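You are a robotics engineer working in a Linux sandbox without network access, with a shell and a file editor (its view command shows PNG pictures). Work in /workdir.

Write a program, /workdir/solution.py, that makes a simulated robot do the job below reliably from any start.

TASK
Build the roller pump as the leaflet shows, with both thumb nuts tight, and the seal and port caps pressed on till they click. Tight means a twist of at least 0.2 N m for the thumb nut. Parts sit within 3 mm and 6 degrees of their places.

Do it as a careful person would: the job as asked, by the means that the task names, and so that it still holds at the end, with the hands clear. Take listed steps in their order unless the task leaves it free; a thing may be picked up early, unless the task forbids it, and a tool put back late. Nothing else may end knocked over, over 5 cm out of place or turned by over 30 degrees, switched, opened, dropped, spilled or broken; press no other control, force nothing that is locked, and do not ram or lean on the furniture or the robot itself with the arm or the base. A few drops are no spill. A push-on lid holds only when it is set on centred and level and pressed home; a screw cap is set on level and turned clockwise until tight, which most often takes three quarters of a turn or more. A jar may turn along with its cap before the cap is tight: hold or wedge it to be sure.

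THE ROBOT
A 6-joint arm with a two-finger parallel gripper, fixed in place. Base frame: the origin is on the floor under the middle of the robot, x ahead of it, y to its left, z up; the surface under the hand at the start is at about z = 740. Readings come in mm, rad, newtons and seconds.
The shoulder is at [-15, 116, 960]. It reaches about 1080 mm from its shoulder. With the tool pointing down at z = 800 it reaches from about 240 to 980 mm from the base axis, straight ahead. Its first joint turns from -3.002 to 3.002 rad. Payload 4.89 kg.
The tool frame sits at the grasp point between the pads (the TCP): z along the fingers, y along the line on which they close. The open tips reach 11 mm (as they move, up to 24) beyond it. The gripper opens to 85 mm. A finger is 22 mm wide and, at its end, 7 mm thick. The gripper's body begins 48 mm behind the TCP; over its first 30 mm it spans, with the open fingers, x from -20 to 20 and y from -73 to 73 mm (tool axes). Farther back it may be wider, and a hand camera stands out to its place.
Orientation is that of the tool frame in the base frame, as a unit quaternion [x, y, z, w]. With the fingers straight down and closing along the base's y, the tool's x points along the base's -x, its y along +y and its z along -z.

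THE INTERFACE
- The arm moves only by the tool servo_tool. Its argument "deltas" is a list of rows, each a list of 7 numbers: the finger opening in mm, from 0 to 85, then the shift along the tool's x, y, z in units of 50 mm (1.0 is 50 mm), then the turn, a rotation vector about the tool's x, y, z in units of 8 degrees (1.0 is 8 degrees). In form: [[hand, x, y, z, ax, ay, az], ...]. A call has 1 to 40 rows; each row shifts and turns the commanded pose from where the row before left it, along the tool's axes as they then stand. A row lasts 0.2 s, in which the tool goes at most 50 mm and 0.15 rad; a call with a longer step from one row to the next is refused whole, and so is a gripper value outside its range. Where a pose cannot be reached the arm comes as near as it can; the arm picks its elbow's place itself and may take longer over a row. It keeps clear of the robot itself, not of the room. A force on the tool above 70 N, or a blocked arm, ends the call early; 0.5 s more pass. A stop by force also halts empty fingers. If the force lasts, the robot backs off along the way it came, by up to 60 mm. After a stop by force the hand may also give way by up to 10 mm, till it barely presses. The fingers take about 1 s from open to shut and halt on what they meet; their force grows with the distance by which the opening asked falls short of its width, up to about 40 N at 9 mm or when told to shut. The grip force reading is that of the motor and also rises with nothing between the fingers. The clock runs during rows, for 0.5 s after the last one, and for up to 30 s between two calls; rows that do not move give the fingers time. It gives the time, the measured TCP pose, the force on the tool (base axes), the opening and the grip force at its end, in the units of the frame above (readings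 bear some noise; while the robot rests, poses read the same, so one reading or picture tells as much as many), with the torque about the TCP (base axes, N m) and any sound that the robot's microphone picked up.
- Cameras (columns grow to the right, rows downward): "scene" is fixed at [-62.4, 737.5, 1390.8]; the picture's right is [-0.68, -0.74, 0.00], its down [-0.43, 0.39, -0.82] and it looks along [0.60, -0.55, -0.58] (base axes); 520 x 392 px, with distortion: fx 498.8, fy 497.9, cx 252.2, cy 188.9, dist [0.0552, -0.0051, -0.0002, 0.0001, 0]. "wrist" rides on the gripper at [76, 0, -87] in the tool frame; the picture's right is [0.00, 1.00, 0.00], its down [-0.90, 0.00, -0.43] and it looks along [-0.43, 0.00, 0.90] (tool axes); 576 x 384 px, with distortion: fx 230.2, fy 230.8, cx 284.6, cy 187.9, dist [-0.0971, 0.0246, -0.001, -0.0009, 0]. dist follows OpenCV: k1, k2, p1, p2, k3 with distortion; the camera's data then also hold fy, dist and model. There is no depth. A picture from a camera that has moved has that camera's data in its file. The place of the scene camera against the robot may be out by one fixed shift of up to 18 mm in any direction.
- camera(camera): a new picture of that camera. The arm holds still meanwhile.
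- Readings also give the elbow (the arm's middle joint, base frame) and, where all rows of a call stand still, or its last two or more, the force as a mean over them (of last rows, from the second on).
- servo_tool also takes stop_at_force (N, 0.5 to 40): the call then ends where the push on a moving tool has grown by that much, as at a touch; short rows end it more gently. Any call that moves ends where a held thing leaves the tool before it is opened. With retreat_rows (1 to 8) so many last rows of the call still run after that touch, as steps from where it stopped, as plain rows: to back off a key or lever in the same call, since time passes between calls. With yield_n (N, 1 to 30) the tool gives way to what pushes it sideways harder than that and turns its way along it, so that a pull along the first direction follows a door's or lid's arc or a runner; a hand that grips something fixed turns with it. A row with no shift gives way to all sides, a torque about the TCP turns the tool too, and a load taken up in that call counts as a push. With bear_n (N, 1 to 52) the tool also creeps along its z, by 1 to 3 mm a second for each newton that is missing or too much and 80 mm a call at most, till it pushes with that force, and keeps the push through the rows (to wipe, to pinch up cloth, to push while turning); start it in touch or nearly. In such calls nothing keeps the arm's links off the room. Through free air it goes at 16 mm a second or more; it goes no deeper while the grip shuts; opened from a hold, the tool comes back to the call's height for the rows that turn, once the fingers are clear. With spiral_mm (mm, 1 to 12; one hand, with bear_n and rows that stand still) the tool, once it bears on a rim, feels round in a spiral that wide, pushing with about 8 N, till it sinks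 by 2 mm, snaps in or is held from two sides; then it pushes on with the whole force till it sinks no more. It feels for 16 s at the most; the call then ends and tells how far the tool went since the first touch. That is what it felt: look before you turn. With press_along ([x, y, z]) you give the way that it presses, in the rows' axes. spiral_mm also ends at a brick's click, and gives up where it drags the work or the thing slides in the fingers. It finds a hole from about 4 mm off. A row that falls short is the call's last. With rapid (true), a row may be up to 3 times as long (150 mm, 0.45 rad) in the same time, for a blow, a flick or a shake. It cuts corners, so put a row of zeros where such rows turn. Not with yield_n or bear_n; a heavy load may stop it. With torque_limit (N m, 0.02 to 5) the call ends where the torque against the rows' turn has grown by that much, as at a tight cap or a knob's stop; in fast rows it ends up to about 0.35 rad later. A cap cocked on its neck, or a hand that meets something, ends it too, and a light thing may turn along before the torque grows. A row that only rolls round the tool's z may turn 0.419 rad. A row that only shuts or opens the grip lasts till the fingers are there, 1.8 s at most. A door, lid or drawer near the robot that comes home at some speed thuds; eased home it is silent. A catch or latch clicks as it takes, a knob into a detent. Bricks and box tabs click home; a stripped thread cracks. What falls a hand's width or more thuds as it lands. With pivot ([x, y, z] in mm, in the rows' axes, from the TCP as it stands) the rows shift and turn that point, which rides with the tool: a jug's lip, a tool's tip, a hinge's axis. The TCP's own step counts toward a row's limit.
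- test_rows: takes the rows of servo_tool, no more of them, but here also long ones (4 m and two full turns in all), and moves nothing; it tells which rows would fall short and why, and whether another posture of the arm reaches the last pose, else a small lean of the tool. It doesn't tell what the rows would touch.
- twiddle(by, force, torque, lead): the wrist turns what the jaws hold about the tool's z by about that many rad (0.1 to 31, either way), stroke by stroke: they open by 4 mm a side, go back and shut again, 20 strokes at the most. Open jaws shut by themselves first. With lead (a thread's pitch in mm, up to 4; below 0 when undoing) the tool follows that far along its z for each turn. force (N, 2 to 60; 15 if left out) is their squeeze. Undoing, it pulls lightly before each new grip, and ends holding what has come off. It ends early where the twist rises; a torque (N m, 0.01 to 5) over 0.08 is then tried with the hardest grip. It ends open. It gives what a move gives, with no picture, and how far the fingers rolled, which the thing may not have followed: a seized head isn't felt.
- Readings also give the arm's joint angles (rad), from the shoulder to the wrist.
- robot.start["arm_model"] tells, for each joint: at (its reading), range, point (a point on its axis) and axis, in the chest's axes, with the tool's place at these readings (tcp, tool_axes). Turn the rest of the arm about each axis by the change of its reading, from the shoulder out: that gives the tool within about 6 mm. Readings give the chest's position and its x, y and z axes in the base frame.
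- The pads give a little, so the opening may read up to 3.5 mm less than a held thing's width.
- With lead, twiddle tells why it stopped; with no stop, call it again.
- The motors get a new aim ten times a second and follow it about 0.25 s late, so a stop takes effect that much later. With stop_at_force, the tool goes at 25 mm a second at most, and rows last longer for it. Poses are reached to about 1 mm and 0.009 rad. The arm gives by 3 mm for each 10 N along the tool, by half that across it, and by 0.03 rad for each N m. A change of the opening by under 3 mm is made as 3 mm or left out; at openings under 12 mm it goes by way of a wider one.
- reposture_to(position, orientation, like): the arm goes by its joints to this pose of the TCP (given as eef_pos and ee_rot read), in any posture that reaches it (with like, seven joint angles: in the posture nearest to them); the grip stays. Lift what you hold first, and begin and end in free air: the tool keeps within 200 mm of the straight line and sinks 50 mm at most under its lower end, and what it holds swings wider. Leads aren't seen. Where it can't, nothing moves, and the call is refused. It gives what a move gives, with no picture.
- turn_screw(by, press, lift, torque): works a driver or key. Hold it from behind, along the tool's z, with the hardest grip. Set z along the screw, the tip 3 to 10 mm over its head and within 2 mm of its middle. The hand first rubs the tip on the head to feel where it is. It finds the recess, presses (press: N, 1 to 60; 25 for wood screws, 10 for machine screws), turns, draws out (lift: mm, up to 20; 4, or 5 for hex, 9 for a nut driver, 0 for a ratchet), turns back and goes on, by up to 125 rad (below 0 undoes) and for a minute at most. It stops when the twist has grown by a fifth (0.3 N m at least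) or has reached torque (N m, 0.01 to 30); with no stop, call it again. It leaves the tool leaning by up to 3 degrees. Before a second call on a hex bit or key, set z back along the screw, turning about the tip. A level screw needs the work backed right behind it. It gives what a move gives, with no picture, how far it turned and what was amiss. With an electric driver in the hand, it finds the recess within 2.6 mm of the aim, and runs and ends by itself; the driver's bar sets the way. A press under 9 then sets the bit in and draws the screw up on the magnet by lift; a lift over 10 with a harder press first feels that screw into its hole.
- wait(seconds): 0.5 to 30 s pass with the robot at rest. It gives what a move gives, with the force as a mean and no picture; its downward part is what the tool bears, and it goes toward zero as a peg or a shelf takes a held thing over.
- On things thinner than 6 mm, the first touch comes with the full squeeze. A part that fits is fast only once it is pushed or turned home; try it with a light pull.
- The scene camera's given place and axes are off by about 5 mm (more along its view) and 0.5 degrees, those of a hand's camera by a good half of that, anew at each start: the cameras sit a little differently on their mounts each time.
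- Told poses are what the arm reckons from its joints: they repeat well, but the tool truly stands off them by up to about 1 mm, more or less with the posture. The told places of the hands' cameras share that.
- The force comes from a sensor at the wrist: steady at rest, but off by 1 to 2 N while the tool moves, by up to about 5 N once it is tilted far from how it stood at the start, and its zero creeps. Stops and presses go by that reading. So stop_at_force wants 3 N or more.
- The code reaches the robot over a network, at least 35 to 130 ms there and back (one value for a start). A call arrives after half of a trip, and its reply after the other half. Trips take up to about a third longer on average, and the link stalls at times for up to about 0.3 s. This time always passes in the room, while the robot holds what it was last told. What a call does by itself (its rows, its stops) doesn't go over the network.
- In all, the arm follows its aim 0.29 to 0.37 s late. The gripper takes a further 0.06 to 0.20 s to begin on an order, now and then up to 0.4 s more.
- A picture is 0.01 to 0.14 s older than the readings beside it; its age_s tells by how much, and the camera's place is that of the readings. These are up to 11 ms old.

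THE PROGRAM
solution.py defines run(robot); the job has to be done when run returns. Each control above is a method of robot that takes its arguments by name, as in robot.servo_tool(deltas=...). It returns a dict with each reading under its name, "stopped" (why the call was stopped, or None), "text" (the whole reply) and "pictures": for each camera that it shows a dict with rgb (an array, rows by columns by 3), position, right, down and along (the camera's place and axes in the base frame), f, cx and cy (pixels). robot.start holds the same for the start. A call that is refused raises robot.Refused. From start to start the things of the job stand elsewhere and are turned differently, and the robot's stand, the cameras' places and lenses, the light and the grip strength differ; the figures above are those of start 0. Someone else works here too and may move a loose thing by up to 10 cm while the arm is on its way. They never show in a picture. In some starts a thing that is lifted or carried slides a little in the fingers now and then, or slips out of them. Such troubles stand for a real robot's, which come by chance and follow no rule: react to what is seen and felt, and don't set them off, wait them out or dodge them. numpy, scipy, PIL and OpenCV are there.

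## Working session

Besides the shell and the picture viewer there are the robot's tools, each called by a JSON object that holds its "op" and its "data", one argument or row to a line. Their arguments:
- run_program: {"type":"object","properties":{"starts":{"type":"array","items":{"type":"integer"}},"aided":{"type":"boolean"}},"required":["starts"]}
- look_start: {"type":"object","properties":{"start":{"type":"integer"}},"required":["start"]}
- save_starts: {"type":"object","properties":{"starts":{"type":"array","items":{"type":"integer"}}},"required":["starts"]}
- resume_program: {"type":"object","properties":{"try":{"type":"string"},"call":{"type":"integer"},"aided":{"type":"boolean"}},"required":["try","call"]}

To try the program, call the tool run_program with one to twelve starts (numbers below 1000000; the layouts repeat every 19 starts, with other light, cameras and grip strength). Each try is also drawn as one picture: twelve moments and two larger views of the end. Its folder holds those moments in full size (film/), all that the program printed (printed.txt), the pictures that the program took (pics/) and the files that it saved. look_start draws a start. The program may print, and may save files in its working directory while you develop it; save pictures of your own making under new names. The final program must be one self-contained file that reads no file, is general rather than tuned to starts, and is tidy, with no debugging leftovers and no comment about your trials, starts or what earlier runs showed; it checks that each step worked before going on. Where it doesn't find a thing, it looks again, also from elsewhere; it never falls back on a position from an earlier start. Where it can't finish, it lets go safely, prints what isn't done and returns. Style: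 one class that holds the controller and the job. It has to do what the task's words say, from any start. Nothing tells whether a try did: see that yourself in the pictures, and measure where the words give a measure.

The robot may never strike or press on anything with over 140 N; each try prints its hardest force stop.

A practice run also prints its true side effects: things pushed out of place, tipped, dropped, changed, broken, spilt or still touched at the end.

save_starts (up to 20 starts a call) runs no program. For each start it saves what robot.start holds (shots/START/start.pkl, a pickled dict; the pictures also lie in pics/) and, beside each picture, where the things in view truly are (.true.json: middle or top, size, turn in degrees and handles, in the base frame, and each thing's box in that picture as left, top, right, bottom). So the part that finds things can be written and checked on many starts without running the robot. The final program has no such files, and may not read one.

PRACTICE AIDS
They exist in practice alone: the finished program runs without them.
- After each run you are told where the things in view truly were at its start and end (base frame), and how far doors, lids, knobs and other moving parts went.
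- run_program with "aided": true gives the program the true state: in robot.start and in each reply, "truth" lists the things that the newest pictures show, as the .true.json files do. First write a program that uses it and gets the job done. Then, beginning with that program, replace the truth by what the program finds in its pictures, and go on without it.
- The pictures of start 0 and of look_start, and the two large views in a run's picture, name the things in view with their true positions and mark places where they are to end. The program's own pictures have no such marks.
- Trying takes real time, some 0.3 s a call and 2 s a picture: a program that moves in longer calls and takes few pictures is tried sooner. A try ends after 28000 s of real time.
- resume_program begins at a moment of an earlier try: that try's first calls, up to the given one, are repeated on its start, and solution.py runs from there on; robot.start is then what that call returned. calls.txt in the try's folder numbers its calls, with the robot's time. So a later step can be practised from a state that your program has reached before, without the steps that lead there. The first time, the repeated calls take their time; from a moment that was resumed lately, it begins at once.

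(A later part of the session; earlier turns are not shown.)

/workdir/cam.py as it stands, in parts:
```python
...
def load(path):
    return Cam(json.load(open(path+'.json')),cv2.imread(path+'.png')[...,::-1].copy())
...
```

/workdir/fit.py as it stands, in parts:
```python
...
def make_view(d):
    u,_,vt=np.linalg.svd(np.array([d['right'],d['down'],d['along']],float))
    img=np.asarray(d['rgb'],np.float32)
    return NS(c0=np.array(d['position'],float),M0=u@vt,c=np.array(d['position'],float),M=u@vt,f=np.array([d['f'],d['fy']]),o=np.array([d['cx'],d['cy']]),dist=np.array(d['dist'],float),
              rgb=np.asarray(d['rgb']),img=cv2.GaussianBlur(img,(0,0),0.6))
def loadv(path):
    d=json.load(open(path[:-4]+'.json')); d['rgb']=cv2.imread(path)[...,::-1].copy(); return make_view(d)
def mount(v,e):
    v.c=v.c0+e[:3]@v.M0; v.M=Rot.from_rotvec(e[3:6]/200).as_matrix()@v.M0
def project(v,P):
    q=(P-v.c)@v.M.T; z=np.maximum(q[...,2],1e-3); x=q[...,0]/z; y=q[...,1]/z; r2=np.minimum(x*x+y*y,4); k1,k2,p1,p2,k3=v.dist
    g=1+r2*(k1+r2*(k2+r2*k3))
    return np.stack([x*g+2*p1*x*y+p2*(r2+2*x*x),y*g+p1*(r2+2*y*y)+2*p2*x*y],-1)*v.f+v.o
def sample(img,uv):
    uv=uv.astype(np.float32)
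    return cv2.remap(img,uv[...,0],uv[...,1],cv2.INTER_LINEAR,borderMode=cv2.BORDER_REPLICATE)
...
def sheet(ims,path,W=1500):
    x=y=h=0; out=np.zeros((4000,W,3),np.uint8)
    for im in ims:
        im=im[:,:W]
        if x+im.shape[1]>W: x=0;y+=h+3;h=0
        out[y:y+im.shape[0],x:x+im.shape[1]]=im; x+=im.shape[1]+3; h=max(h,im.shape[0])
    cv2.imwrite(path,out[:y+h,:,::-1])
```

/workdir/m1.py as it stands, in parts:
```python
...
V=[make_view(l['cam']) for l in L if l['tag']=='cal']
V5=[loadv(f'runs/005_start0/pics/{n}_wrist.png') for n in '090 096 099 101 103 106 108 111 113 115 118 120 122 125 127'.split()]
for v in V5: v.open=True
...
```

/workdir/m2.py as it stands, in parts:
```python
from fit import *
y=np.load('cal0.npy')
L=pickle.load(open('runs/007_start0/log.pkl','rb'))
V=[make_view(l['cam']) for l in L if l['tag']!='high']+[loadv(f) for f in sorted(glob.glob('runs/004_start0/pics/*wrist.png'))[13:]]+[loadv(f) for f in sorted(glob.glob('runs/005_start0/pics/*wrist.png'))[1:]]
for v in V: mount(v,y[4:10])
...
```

{"op": "run_program", "data": {
  "starts": [10,11,12,13,14,15,16,17,18],
  "aided": true
}}

```text
start 10: the program ran to its end; ended at 77 s after 69 calls; force stops 0; side effects: none; picture: runs/009_start10/film.png
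truly, at the start (base frame, mm): bronze bushing middle [425.0, 434.0, 747.0], turned 127.0 degrees; pump dowel middle [541.0, 532.0, 773.0], turned -77.0 degrees; pump dowel middle [580.0, 360.0, 773.0], turned -77.0 degrees; pump rotor middle [750.0, 356.0, 782.0], turned -37.0 degrees; pump roller middle [472.0, 549.0, 752.0], turned -99.0 degrees; pump roller middle [696.0, 603.0, 752.0], turned -84.0 degrees; pump roller middle [581.0, 264.0, 752.0], turned 39.0 degrees; pump roller middle [634.0, 607.0, 752.0], turned 91.0 degrees; pump roller middle [730.0, 446.0, 752.0], turned 161.0 degrees; brass wear plate middle [579.0, -37.0, 756.0], turned -95.0 degrees; cam ring middle [473.0, 62.0, 752.0], turned -99.0 degrees; pump cover middle [743.0, -12.0, 748.0], turned -103.0 degrees; thick washer middle [571.0, -129.0, 756.0], turned -95.0 degrees; thick washer middle [567.0, -179.0, 756.0], turned -95.0 degrees; thumb nut middle [760.0, 245.0, 747.0], turned -19.0 degrees; port cap middle [767.0, -135.0, 749.0], turned 57.0 degrees
truly, at the end (base frame, mm): bronze bushing middle [425.0, 434.0, 747.0], turned 127.0 degrees; pump dowel middle [541.0, 532.0, 773.0], turned -77.0 degrees; pump dowel middle [580.0, 360.0, 773.0], turned -77.0 degrees; pump rotor middle [750.0, 356.0, 782.0], turned -37.0 degrees; pump roller middle [472.0, 549.0, 752.0], turned -99.0 degrees; pump roller middle [696.0, 603.0, 752.0], turned -84.0 degrees; pump roller middle [581.0, 264.0, 752.0], turned 39.0 degrees; pump roller middle [634.0, 607.0, 752.0], turned 91.0 degrees; pump roller middle [730.0, 446.0, 752.0], turned 161.0 degrees; brass wear plate middle [579.0, -37.0, 756.0], turned -95.0 degrees; cam ring middle [473.0, 62.0, 752.0], turned -99.0 degrees; pump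 cover middle [743.0, -12.0, 748.0], turned -103.0 degrees; thick washer middle [567.0, -179.0, 756.0], turned -95.0 degrees; thumb nut middle [760.0, 245.0, 747.0], turned -19.0 degrees; port cap middle [767.0, -135.0, 749.0], turned 57.0 degrees; thumb nut middle [662.0, 23.0, 747.0], turned 37.0 degrees
body [649.97 200.46]

start 11: the program ran to its end; ended at 77 s after 69 calls; force stops 0; side effects: none; picture: runs/009_start11/film.png
truly, at the start (base frame, mm): bronze bushing middle [551.0, 332.0, 747.0], turned 92.0 degrees; pump dowel middle [650.0, 513.0, 773.0], turned -90.0 degrees; pump dowel middle [650.0, 337.0, 773.0], turned -90.0 degrees; pump rotor middle [811.0, 471.0, 782.0], turned 85.0 degrees; pump roller middle [535.0, 294.0, 752.0], turned 157.0 degrees; pump roller middle [539.0, 544.0, 752.0], turned -177.0 degrees; pump roller middle [788.0, 338.0, 752.0], turned -166.0 degrees; pump roller middle [758.0, 347.0, 752.0], turned 113.0 degrees; pump roller middle [470.0, 322.0, 752.0], turned -178.0 degrees; brass wear plate middle [533.0, -48.0, 756.0], turned -85.0 degrees; cam ring middle [745.0, -98.0, 752.0], turned -103.0 degrees; pump cover middle [818.0, 242.0, 748.0], turned -73.0 degrees; thick washer middle [541.0, -140.0, 756.0], turned -85.0 degrees; thick washer middle [546.0, -189.0, 756.0], turned -85.0 degrees; thumb nut middle [614.0, 14.0, 747.0], turned 83.0 degrees; port cap middle [597.0, -275.0, 749.0], turned 148.0 degrees
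truly, at the end (base frame, mm): bronze bushing middle [551.0, 332.0, 747.0], turned 92.0 degrees; pump dowel middle [650.0, 513.0, 773.0], turned -90.0 degrees; pump dowel middle [650.0, 337.0, 773.0], turned -90.0 degrees; pump rotor middle [811.0, 471.0, 782.0], turned 85.0 degrees; pump roller middle [535.0, 294.0, 752.0], turned 157.0 degrees; pump roller middle [539.0, 544.0, 752.0], turned -177.0 degrees; pump roller middle [788.0, 338.0, 752.0], turned -166.0 degrees; pump roller middle [758.0, 347.0, 752.0], turned 113.0 degrees; pump roller middle [470.0, 322.0, 752.0], turned -178.0 degrees; brass wear plate middle [533.0, -48.0, 756.0], turned -85.0 degrees; cam ring middle [745.0, -98.0, 752.0], turned -103.0 degrees; pump cover middle [818.0, 242.0, 748.0], turned -73.0 degrees; thick washer middle [541.0, -140.0, 756.0], turned -85.0 degrees; thick washer middle [546.0, -189.0, 756.0], turned -85.0 degrees; thumb nut middle [614.0, 14.0, 747.0], turned 83.0 degrees; port cap middle [597.0, -275.0, 749.0], turned 148.0 degrees
body [704.36 155.23]

start 12: the program ran to its end; ended at 80 s after 69 calls; force stops 0; side effects: none; picture: runs/009_start12/film.png
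truly, at the start (base frame, mm): bronze bushing middle [520.0, 284.0, 747.0], turned -152.0 degrees; pump dowel middle [762.0, 591.0, 773.0], turned -87.0 degrees; pump dowel middle [770.0, 415.0, 773.0], turned -87.0 degrees; pump rotor middle [708.0, 665.0, 782.0], turned -9.0 degrees; pump roller middle [852.0, 427.0, 752.0], turned -140.0 degrees; pump roller middle [589.0, 368.0, 752.0], turned 125.0 degrees; pump roller middle [718.0, 242.0, 760.0], turned -110.0 degrees; pump roller middle [873.0, 216.0, 752.0], turned -9.0 degrees; pump roller middle [824.0, 261.0, 752.0], turned 135.0 degrees; brass wear plate middle [609.0, 13.0, 756.0], turned -97.0 degrees; cam ring middle [728.0, -256.0, 752.0], turned 37.0 degrees; pump cover middle [876.0, -33.0, 748.0], turned 1.0 degrees; thick washer middle [597.0, -78.0, 756.0], turned -97.0 degrees; thick washer middle [591.0, -128.0, 756.0], turned -97.0 degrees; thumb nut middle [629.0, 283.0, 747.0], turned -84.0 degrees; port cap middle [732.0, -113.0, 749.0], turned -41.0 degrees
truly, at the end (base frame, mm): bronze bushing middle [520.0, 284.0, 747.0], turned -152.0 degrees; pump dowel middle [762.0, 591.0, 773.0], turned -87.0 degrees; pump dowel middle [770.0, 415.0, 773.0], turned -87.0 degrees; pump rotor middle [708.0, 665.0, 782.0], turned -9.0 degrees; pump roller middle [852.0, 427.0, 752.0], turned -140.0 degrees; pump roller middle [589.0, 368.0, 752.0], turned 125.0 degrees; pump roller middle [718.0, 242.0, 760.0], turned -110.0 degrees; pump roller middle [873.0, 216.0, 752.0], turned -9.0 degrees; pump roller middle [824.0, 261.0, 752.0], turned 135.0 degrees; brass wear plate middle [609.0, 13.0, 756.0], turned -97.0 degrees; pump cover middle [876.0, -33.0, 748.0], turned 1.0 degrees;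 thick washer middle [591.0, -128.0, 756.0], turned -97.0 degrees; thumb nut middle [629.0, 283.0, 747.0], turned -84.0 degrees; port cap middle [732.0, -113.0, 749.0], turned -41.0 degrees; thumb nut middle [706.0, 42.0, 747.0], turned -152.0 degrees; port cap middle [693.0, -6.0, 749.0], turned 129.0 degrees
body [753.11 249.02]

start 13: the program ran to its end; ended at 81 s after 69 calls; force stops 0; side effects: none; picture: runs/009_start13/film.png
truly, at the start (base frame, mm): bronze bushing middle [734.0, 544.0, 747.0], turned 66.0 degrees; pump dowel middle [800.0, 463.0, 773.0], turned -90.0 degrees; pump dowel middle [800.0, 287.0, 773.0], turned -90.0 degrees; pump rotor middle [665.0, 469.0, 782.0], turned 110.0 degrees; pump roller middle [755.0, 167.0, 752.0], turned -81.0 degrees; pump roller middle [902.0, 494.0, 752.0], turned -121.0 degrees; pump roller middle [923.0, 208.0, 752.0], turned 134.0 degrees; pump roller middle [740.0, 31.0, 752.0], turned 47.0 degrees; pump roller middle [694.0, 402.0, 752.0], turned 134.0 degrees; brass wear plate middle [684.0, -97.0, 756.0], turned -69.0 degrees; cam ring middle [720.0, 106.0, 752.0], turned -12.0 degrees; pump cover middle [1080.0, -123.0, 748.0], turned 93.0 degrees; thick washer middle [717.0, -183.0, 756.0], turned -69.0 degrees; thick washer middle [734.0, -230.0, 756.0], turned -69.0 degrees; thumb nut middle [848.0, -348.0, 747.0], turned 21.0 degrees; port cap middle [845.0, -140.0, 749.0], turned -77.0 degrees
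truly, at the end (base frame, mm): bronze bushing middle [734.0, 544.0, 747.0], turned 66.0 degrees; pump dowel middle [800.0, 463.0, 773.0], turned -90.0 degrees; pump dowel middle [800.0, 287.0, 773.0], turned -90.0 degrees; pump rotor middle [665.0, 469.0, 782.0], turned 110.0 degrees; pump roller middle [755.0, 167.0, 752.0], turned -81.0 degrees; pump roller middle [902.0, 494.0, 752.0], turned -121.0 degrees; pump roller middle [923.0, 208.0, 752.0], turned 134.0 degrees; pump roller middle [740.0, 31.0, 752.0], turned 47.0 degrees; brass wear plate middle [684.0, -97.0, 756.0], turned -69.0 degrees; cam ring middle [720.0, 106.0, 752.0], turned -12.0 degrees; pump cover middle [1080.0, -123.0, 748.0], turned 93.0 degrees; thick washer middle [717.0, -183.0, 756.0], turned -69.0 degrees; thick washer middle [734.0, -230.0, 756.0], turned -69.0 degrees; thumb nut middle [848.0, -348.0, 747.0], turned 21.0 degrees; port cap middle [845.0, -140.0, 749.0], turned -77.0 degrees; thumb nut middle [918.0, -155.0, 747.0], turned -63.0 degrees
body [846.94  96.04]
resync [878.02  96.04 906.74] [869.4, 100.9, 904.9]

start 14: the program ran to its end; ended at 75 s after 69 calls; force stops 0; side effects: none; picture: runs/009_start14/film.png
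truly, at the start (base frame, mm): bronze bushing middle [610.0, 549.0, 747.0], turned 58.0 degrees; pump dowel middle [724.0, 580.0, 773.0], turned -89.0 degrees; pump dowel middle [727.0, 404.0, 773.0], turned -89.0 degrees; pump rotor middle [587.0, 303.0, 782.0], turned 171.0 degrees; pump roller middle [524.0, 309.0, 752.0], turned -114.0 degrees; pump roller middle [552.0, 373.0, 752.0], turned 113.0 degrees; pump roller middle [808.0, 501.0, 752.0], turned -37.0 degrees; pump roller middle [805.0, 283.0, 760.0], turned -66.0 degrees; pump roller middle [843.0, 520.0, 752.0], turned -130.0 degrees; brass wear plate middle [591.0, -24.0, 756.0], turned -75.0 degrees; cam ring middle [884.0, -188.0, 752.0], turned -87.0 degrees; pump cover middle [599.0, 183.0, 748.0], turned 79.0 degrees; thick washer middle [615.0, -113.0, 756.0], turned -75.0 degrees; thick washer middle [628.0, -161.0, 756.0], turned -75.0 degrees; thumb nut middle [781.0, -55.0, 747.0], turned 17.0 degrees; port cap middle [707.0, -309.0, 749.0], turned 7.0 degrees
truly, at the end (base frame, mm): bronze bushing middle [610.0, 549.0, 747.0], turned 58.0 degrees; pump dowel middle [724.0, 580.0, 773.0], turned -89.0 degrees; pump dowel middle [727.0, 404.0, 773.0], turned -89.0 degrees; pump rotor middle [587.0, 303.0, 782.0], turned 171.0 degrees; pump roller middle [524.0, 309.0, 752.0], turned -114.0 degrees; pump roller middle [552.0, 373.0, 752.0], turned 113.0 degrees; pump roller middle [808.0, 501.0, 752.0], turned -37.0 degrees; pump roller middle [805.0, 283.0, 760.0], turned -66.0 degrees; pump roller middle [843.0, 520.0, 752.0], turned -130.0 degrees; brass wear plate middle [591.0, -24.0, 756.0], turned -75.0 degrees; cam ring middle [884.0, -188.0, 752.0], turned -87.0 degrees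; pump cover middle [599.0, 183.0, 748.0], turned 79.0 degrees; thick washer middle [615.0, -113.0, 756.0], turned -75.0 degrees; thick washer middle [628.0, -161.0, 756.0], turned -75.0 degrees; thumb nut middle [781.0, -55.0, 747.0], turned 17.0 degrees; port cap middle [707.0, -309.0, 749.0], turned 7.0 degrees
body [752.21 204.08]

start 15: the program ran to its end; ended at 75 s after 69 calls; force stops 0; side effects: none; picture: runs/009_start15/film.png
truly, at the start (base frame, mm): bronze bushing middle [869.0, 124.0, 747.0], turned -88.0 degrees; pump dowel middle [737.0, 401.0, 773.0], turned -72.0 degrees; pump dowel middle [790.0, 233.0, 773.0], turned -72.0 degrees; pump rotor middle [575.0, 315.0, 782.0], turned -122.0 degrees; pump roller middle [722.0, 52.0, 760.0], turned -27.0 degrees; pump roller middle [858.0, 158.0, 752.0], turned -48.0 degrees; pump roller middle [616.0, 404.0, 752.0], turned 132.0 degrees; pump roller middle [832.0, 91.0, 746.0], turned -88.0 degrees; pump roller middle [876.0, 245.0, 752.0], turned -102.0 degrees; brass wear plate middle [587.0, -247.0, 756.0], turned -86.0 degrees; cam ring middle [738.0, -205.0, 752.0], turned 87.0 degrees; pump cover middle [610.0, -64.0, 748.0], turned 51.0 degrees; thick washer middle [593.0, -339.0, 756.0], turned -86.0 degrees; thick washer middle [596.0, -389.0, 756.0], turned -86.0 degrees; thumb nut middle [867.0, -319.0, 747.0], turned 102.0 degrees; port cap middle [635.0, -472.0, 749.0], turned 165.0 degrees
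truly, at the end (base frame, mm): bronze bushing middle [869.0, 124.0, 747.0], turned -88.0 degrees; pump dowel middle [737.0, 401.0, 773.0], turned -72.0 degrees; pump dowel middle [790.0, 233.0, 773.0], turned -72.0 degrees; pump rotor middle [575.0, 315.0, 782.0], turned -122.0 degrees; pump roller middle [722.0, 52.0, 760.0], turned -27.0 degrees; pump roller middle [858.0, 158.0, 752.0], turned -48.0 degrees; pump roller middle [616.0, 404.0, 752.0], turned 132.0 degrees; pump roller middle [832.0, 91.0, 746.0], turned -88.0 degrees; pump roller middle [876.0, 245.0, 752.0], turned -102.0 degrees; brass wear plate middle [587.0, -247.0, 756.0], turned -86.0 degrees; cam ring middle [738.0, -205.0, 752.0], turned 87.0 degrees; pump cover middle [610.0, -64.0, 748.0], turned 51.0 degrees; thick washer middle [593.0, -339.0, 756.0], turned -86.0 degrees; thick washer middle [596.0, -389.0, 756.0], turned -86.0 degrees; thumb nut middle [867.0, -319.0, 747.0], turned 102.0 degrees; port cap middle [635.0, -472.0, 749.0], turned 165.0 degrees
body [755.84   9.23]

start 16: the program ran to its end; ended at 76 s after 69 calls; force stops 0; side effects: none; picture: runs/009_start16/film.png
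truly, at the start (base frame, mm): bronze bushing middle [489.0, 248.0, 759.0], turned -118.0 degrees; pump dowel middle [650.0, 563.0, 773.0], turned -90.0 degrees; pump dowel middle [650.0, 387.0, 773.0], turned -90.0 degrees; pump rotor middle [522.0, 374.0, 782.0], turned 158.0 degrees; pump roller middle [761.0, 407.0, 752.0], turned -126.0 degrees; pump roller middle [623.0, 609.0, 752.0], turned -160.0 degrees; pump roller middle [823.0, 242.0, 752.0], turned 32.0 degrees; pump roller middle [514.0, 607.0, 752.0], turned 75.0 degrees; pump roller middle [494.0, 135.0, 752.0], turned -149.0 degrees; brass wear plate middle [678.0, -53.0, 756.0], turned -116.0 degrees; cam ring middle [617.0, 142.0, 752.0], turned -97.0 degrees; pump cover middle [514.0, 231.0, 748.0], turned -67.0 degrees; thick washer middle [638.0, -136.0, 756.0], turned -116.0 degrees; thick washer middle [616.0, -181.0, 756.0], turned -116.0 degrees; thumb nut middle [718.0, -281.0, 747.0], turned -168.0 degrees; port cap middle [501.0, 77.0, 749.0], turned -91.0 degrees
truly, at the end (base frame, mm): bronze bushing middle [489.0, 248.0, 759.0], turned -118.0 degrees; pump dowel middle [650.0, 563.0, 773.0], turned -90.0 degrees; pump dowel middle [650.0, 387.0, 773.0], turned -90.0 degrees; pump rotor middle [522.0, 374.0, 782.0], turned 158.0 degrees; pump roller middle [761.0, 407.0, 752.0], turned -126.0 degrees; pump roller middle [623.0, 609.0, 752.0], turned -160.0 degrees; pump roller middle [823.0, 242.0, 752.0], turned 32.0 degrees; pump roller middle [514.0, 607.0, 752.0], turned 75.0 degrees; pump roller middle [494.0, 135.0, 752.0], turned -149.0 degrees; brass wear plate middle [678.0, -53.0, 756.0], turned -116.0 degrees; cam ring middle [617.0, 142.0, 752.0], turned -97.0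 degrees; pump cover middle [514.0, 231.0, 748.0], turned -67.0 degrees; thumb nut middle [718.0, -281.0, 747.0], turned -168.0 degrees; port cap middle [501.0, 77.0, 749.0], turned -91.0 degrees; thumb nut middle [516.0, -180.0, 747.0], turned -111.0 degrees; port cap middle [862.0, -139.0, 749.0], turned -105.0 degrees
body [705.99 202.22]

start 17: the program ran to its end; ended at 75 s after 69 calls; force stops 0; side effects: none; picture: runs/009_start17/film.png
truly, at the start (base frame, mm): bronze bushing middle [418.0, 282.0, 747.0], turned 81.0 degrees; pump dowel middle [701.0, 588.0, 773.0], turned -114.0 degrees; pump dowel middle [629.0, 427.0, 773.0], turned -114.0 degrees; pump rotor middle [472.0, 431.0, 782.0], turned -90.0 degrees; pump roller middle [464.0, 321.0, 752.0], turned 119.0 degrees; pump roller middle [615.0, 204.0, 760.0], turned -64.0 degrees; pump roller middle [529.0, 633.0, 752.0], turned 10.0 degrees; pump roller middle [480.0, 492.0, 752.0], turned -113.0 degrees; pump roller middle [787.0, 265.0, 752.0], turned 112.0 degrees; brass wear plate middle [480.0, -48.0, 756.0], turned -87.0 degrees; cam ring middle [683.0, -35.0, 752.0], turned 70.0 degrees; pump cover middle [761.0, 149.0, 748.0], turned 109.0 degrees; thick washer middle [485.0, -140.0, 756.0], turned -87.0 degrees; thick washer middle [487.0, -189.0, 756.0], turned -87.0 degrees; thumb nut middle [635.0, -167.0, 747.0], turned -130.0 degrees; port cap middle [698.0, -153.0, 749.0], turned 127.0 degrees
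truly, at the end (base frame, mm): bronze bushing middle [418.0, 282.0, 747.0], turned 81.0 degrees; pump dowel middle [701.0, 588.0, 773.0], turned -114.0 degrees; pump dowel middle [629.0, 427.0, 773.0], turned -114.0 degrees; pump rotor middle [472.0, 431.0, 782.0], turned -90.0 degrees; pump roller middle [464.0, 321.0, 752.0], turned 119.0 degrees; pump roller middle [615.0, 204.0, 760.0], turned -64.0 degrees; pump roller middle [529.0, 633.0, 752.0], turned 10.0 degrees; pump roller middle [480.0, 492.0, 752.0], turned -113.0 degrees; pump roller middle [787.0, 265.0, 752.0], turned 112.0 degrees; brass wear plate middle [480.0, -48.0, 756.0], turned -87.0 degrees; cam ring middle [683.0, -35.0, 752.0], turned 70.0 degrees; pump cover middle [761.0, 149.0, 748.0], turned 109.0 degrees; thumb nut middle [635.0, -167.0, 747.0], turned -130.0 degrees; port cap middle [698.0, -153.0, 749.0], turned 127.0 degrees; thumb nut middle [796.0, 20.0, 747.0], turned 5.0 degrees; port cap middle [852.0, -31.0, 749.0], turned 179.0 degrees
body [652.42 200.96]

start 18: the program ran to its end; ended at 79 s after 69 calls; force stops 0; side effects: none; picture: runs/009_start18/film.png
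truly, at the start (base frame, mm): bronze bushing middle [726.0, 293.0, 747.0], turned -130.0 degrees; pump dowel middle [754.0, 567.0, 773.0], turned -90.0 degrees; pump dowel middle [754.0, 391.0, 773.0], turned -90.0 degrees; pump rotor middle [694.0, 198.0, 782.0], turned 56.0 degrees; pump roller middle [739.0, 326.0, 746.0], turned 88.0 degrees; pump roller middle [760.0, 628.0, 752.0], turned -100.0 degrees; pump roller middle [914.0, 279.0, 752.0], turned 100.0 degrees; pump roller middle [702.0, 627.0, 752.0], turned -14.0 degrees; pump roller middle [602.0, 388.0, 752.0], turned -15.0 degrees; brass wear plate middle [617.0, 43.0, 756.0], turned -83.0 degrees; cam ring middle [720.0, 14.0, 752.0], turned -91.0 degrees; pump cover middle [818.0, -231.0, 748.0], turned -105.0 degrees; thick washer middle [628.0, -49.0, 756.0], turned -83.0 degrees; thick washer middle [635.0, -98.0, 756.0], turned -83.0 degrees; thumb nut middle [917.0, 11.0, 747.0], turned 135.0 degrees; port cap middle [722.0, -130.0, 749.0], turned -69.0 degrees
truly, at the end (base frame, mm): bronze bushing middle [726.0, 293.0, 747.0], turned -130.0 degrees; pump dowel middle [754.0, 391.0, 773.0], turned -90.0 degrees; pump rotor middle [694.0, 198.0, 782.0], turned 56.0 degrees; pump roller middle [739.0, 326.0, 746.0], turned 88.0 degrees; pump roller middle [914.0, 279.0, 752.0], turned 100.0 degrees; pump roller middle [602.0, 388.0, 752.0], turned -15.0 degrees; brass wear plate middle [617.0, 43.0, 756.0], turned -83.0 degrees; cam ring middle [720.0, 14.0, 752.0], turned -91.0 degrees; pump cover middle [818.0, -231.0, 748.0], turned -105.0 degrees; thick washer middle [628.0, -49.0, 756.0], turned -83.0 degrees; thick washer middle [635.0, -98.0, 756.0], turned -83.0 degrees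; thumb nut middle [917.0, 11.0, 747.0], turned 135.0 degrees; port cap middle [722.0, -130.0, 749.0], turned -69.0 degrees; thumb nut middle [619.0, -217.0, 747.0], turned 178.0 degrees; port cap middle [635.0, 222.0, 749.0], turned -24.0 degrees; shaft seal middle [866.0, -81.0, 746.0], turned -17.0 degrees
body [803.35 200.21]
resync [834.42 200.21 906.74] [831.7, 201.8, 906.6]
```

```bash
cd /workdir; ls -d runs/*/log.pkl | wc -l; cat > data.py <<'E'
from fit import *
def logs(s):
    f=sorted(glob.glob(f'runs/00[789]_start{s}/log.pkl'))[0]; return pickle.load(open(f,'rb'))
def truth(s):
    T={}
    L=logs(s)
    ts=[t for l in L for t in (l['truth'] or [])]+[t for c in ('scene','wrist') for t in json.load(open(f'shots/{s}/pics/000_{c}.true.json'))['things']]
    for t in ts: T[(t['name'],tuple(t['centre']))]=t
    return list(T.values())
E
cat > m3.py <<'E'
from data import *
import collections
TT={}
for s in range(19):
    T=truth(s); TT[s]=T
    print(s,len(T),[(t['name'],t['centre'],t['tilt'],t['foot_top_z']) for t in T if t['name'] in('shaft seal','port cap','thumb nut') and (t['tilt'] or t['foot_top_z'][0]!=740)],[ (t['name'][-4:],t['centre'][:2]) for t in T if np.hypot(t['centre'][0]-60,t['centre'][1])>880])
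    P=np.array([t['centre'] for t in T]); 
pickle.dump(TT,open('truth.pkl','wb'))
E
python3 m3.py
cat > m4.py <<'E'
from data import *
import sys
def mosaic(s,res=1.6):
    V=[make_view(l['cam']) for l in logs(s) if l['tag']=='low']
    X,Y=np.meshgrid(np.arange(1150,350,-res),np.arange(750,-560,-res),indexing='ij'); P=np.stack([X,Y,X*0+752],-1)
    best=np.full(X.shape,1e9); out=np.zeros(X.shape+(3,),np.uint8)
    for v in V:
        uv=project(v,P); ok=(uv[...,0]>2)&(uv[...,0]<573)&(uv[...,1]>2)&((uv[...,1]<205)|((uv[...,1]<255)&(abs(uv[...,0]-285)>25)))&((P-v.c)@v.M[2]>50)
        d=np.where(ok,np.linalg.norm(P-v.c,axis=2),1e9); m=d<best; best[m]=d[m]; out[m]=sample(v.rgb,uv)[m]
    cv2.putText(out,str(s),(5,25),0,0.8,(255,255,0),2)
    return out
sheet([mosaic(int(s)) for s in sys.argv[1:]],'v/a.png',1650)
E
python3 m4.py 1 2 13 15 16 18
```

```text
19
0 17 [] []
1 16 [] []
2 18 [] []
3 17 [] [('hing', [817.0, 581.0]), ('ller', [851.0, 441.0])]
4 16 [] []
5 16 [] []
6 16 [] []
7 17 [] [('otor', [867.0, 435.0])]
8 16 [] []
9 16 [] [('otor', [804.0, 487.0])]
10 16 [] []
11 16 [] [('otor', [811.0, 471.0])]
12 16 [] [('owel', [762.0, 591.0]), ('otor', [708.0, 665.0]), ('ller', [852.0, 427.0])]
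13 16 [] [('ller', [902.0, 494.0]), ('ller', [923.0, 208.0]), ('over', [1080.0, -123.0])]
14 16 [] [('owel', [724.0, 580.0]), ('ller', [808.0, 501.0]), ('ller', [843.0, 520.0])]
15 16 [] []
16 16 [] []
17 16 [] []
18 16 [] [('owel', [754.0, 567.0]), ('ller', [760.0, 628.0]), ('ller', [914.0, 279.0]), ('ller', [702.0, 627.0])]
```

View /workdir/v/a.png

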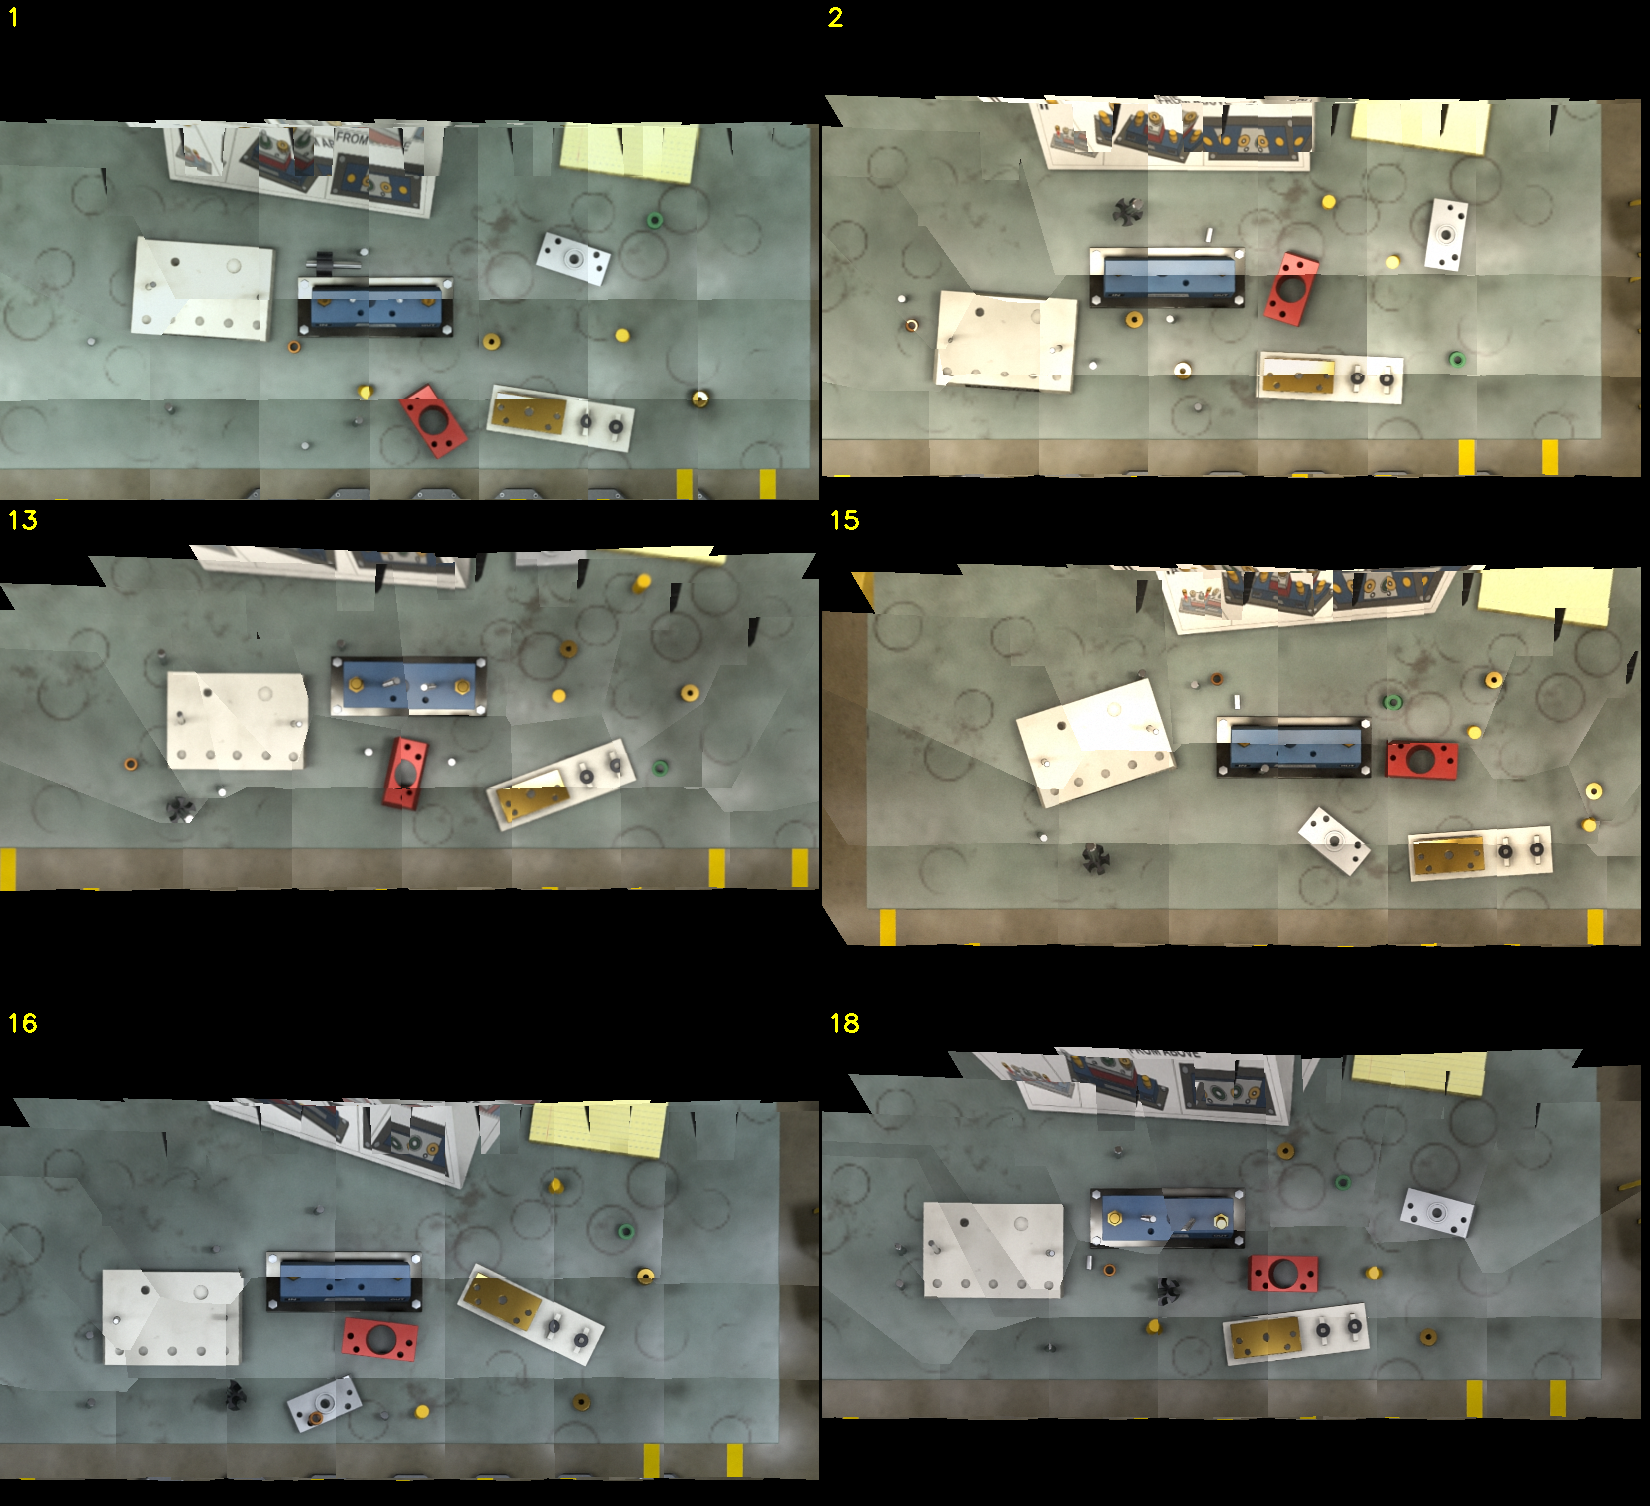

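```bash
cd /workdir
cat > m5.py <<'E'
from fit import *
y=np.load('cal0.npy')
ims=[]
Ct=np.array([[0,1,0],[-0.9024,0,-0.4311],[-0.4311,0,0.9024]]); u,_,vt=np.linalg.svd(Ct); Ct=u@vt
for n,xp in (('082',11),('058',11),('034',11)):
    v=loadv(f'runs/005_start0/pics/{n}_wrist.png'); v.c0=np.array([77.3,0,-86.5]); v.M0=Ct; mount(v,y[4:10])
    Z,Y=np.meshgrid(np.arange(35,-75,-0.2),np.arange(-10,90,0.2),indexing='ij')
    im=np.clip(sample(v.rgb,project(v,np.stack([Z*0+xp,Y,Z],-1))).astype(float)**0.6*10,0,255).astype(np.uint8)
    for z in range(30,-71,-10): r=int((35-z)/0.2); im[r,::4]=(255,0,0); cv2.putText(im,str(z),(0,r),0,0.4,(255,255,0))
    for yy in range(0,90,10): c=int((yy+10)/0.2); im[::4,c]=(255,0,0); cv2.putText(im,str(yy),(c,10),0,0.4,(255,255,0))
    ims.append(im)
V=[loadv(f) for f in sorted(glob.glob('runs/004_start0/pics/*wrist.png'))[13:]]
for v in V: mount(v,y[4:10])
def side(v,p,h=40,w=25):
    d=v.c-p; d[2]=0; d/=np.linalg.norm(d); s=np.cross([0,0,1],d)
    Z,Y=np.meshgrid(np.arange(h,-12,-0.15),np.arange(-w,w,0.15),indexing='ij')
    im=sample(v.rgb,project(v,p+Y[...,None]*s+Z[...,None]*[0,0,1])).copy()
    for z in range(0,h,5): im[int((h-z)/.15),::6]=(255,0,255)
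    for yy in range(-w+5,w,5): im[::6,int((yy+w)/.15)]=(255,0,255)
    return im
ims+=[side(V[13],np.array([660.5,166.2,778.])),side(V[18],np.array([611.8,-102.9,740.])),side(V[13],np.array([660.5,294.2,820.]),30,15)]
v=V[0]; X,Y=np.meshgrid(np.arange(60,-60,-0.3),np.arange(135,70,-0.3),indexing='ij'); im=sample(V[2].rgb,project(V[2],np.stack([660.5+X,250.2+Y,X*0+753],-1))).copy()
for k in range(-50,51,10): im[int((60-k)/.3),::5]=(255,0,255)
for k in range(80,135,10): im[::5,int((135-k)/.3)]=(255,0,255)
ims.append(im)
sheet(ims,'v/a.png',1520)
E
python3 m5.py
```

```text
(no output)
```

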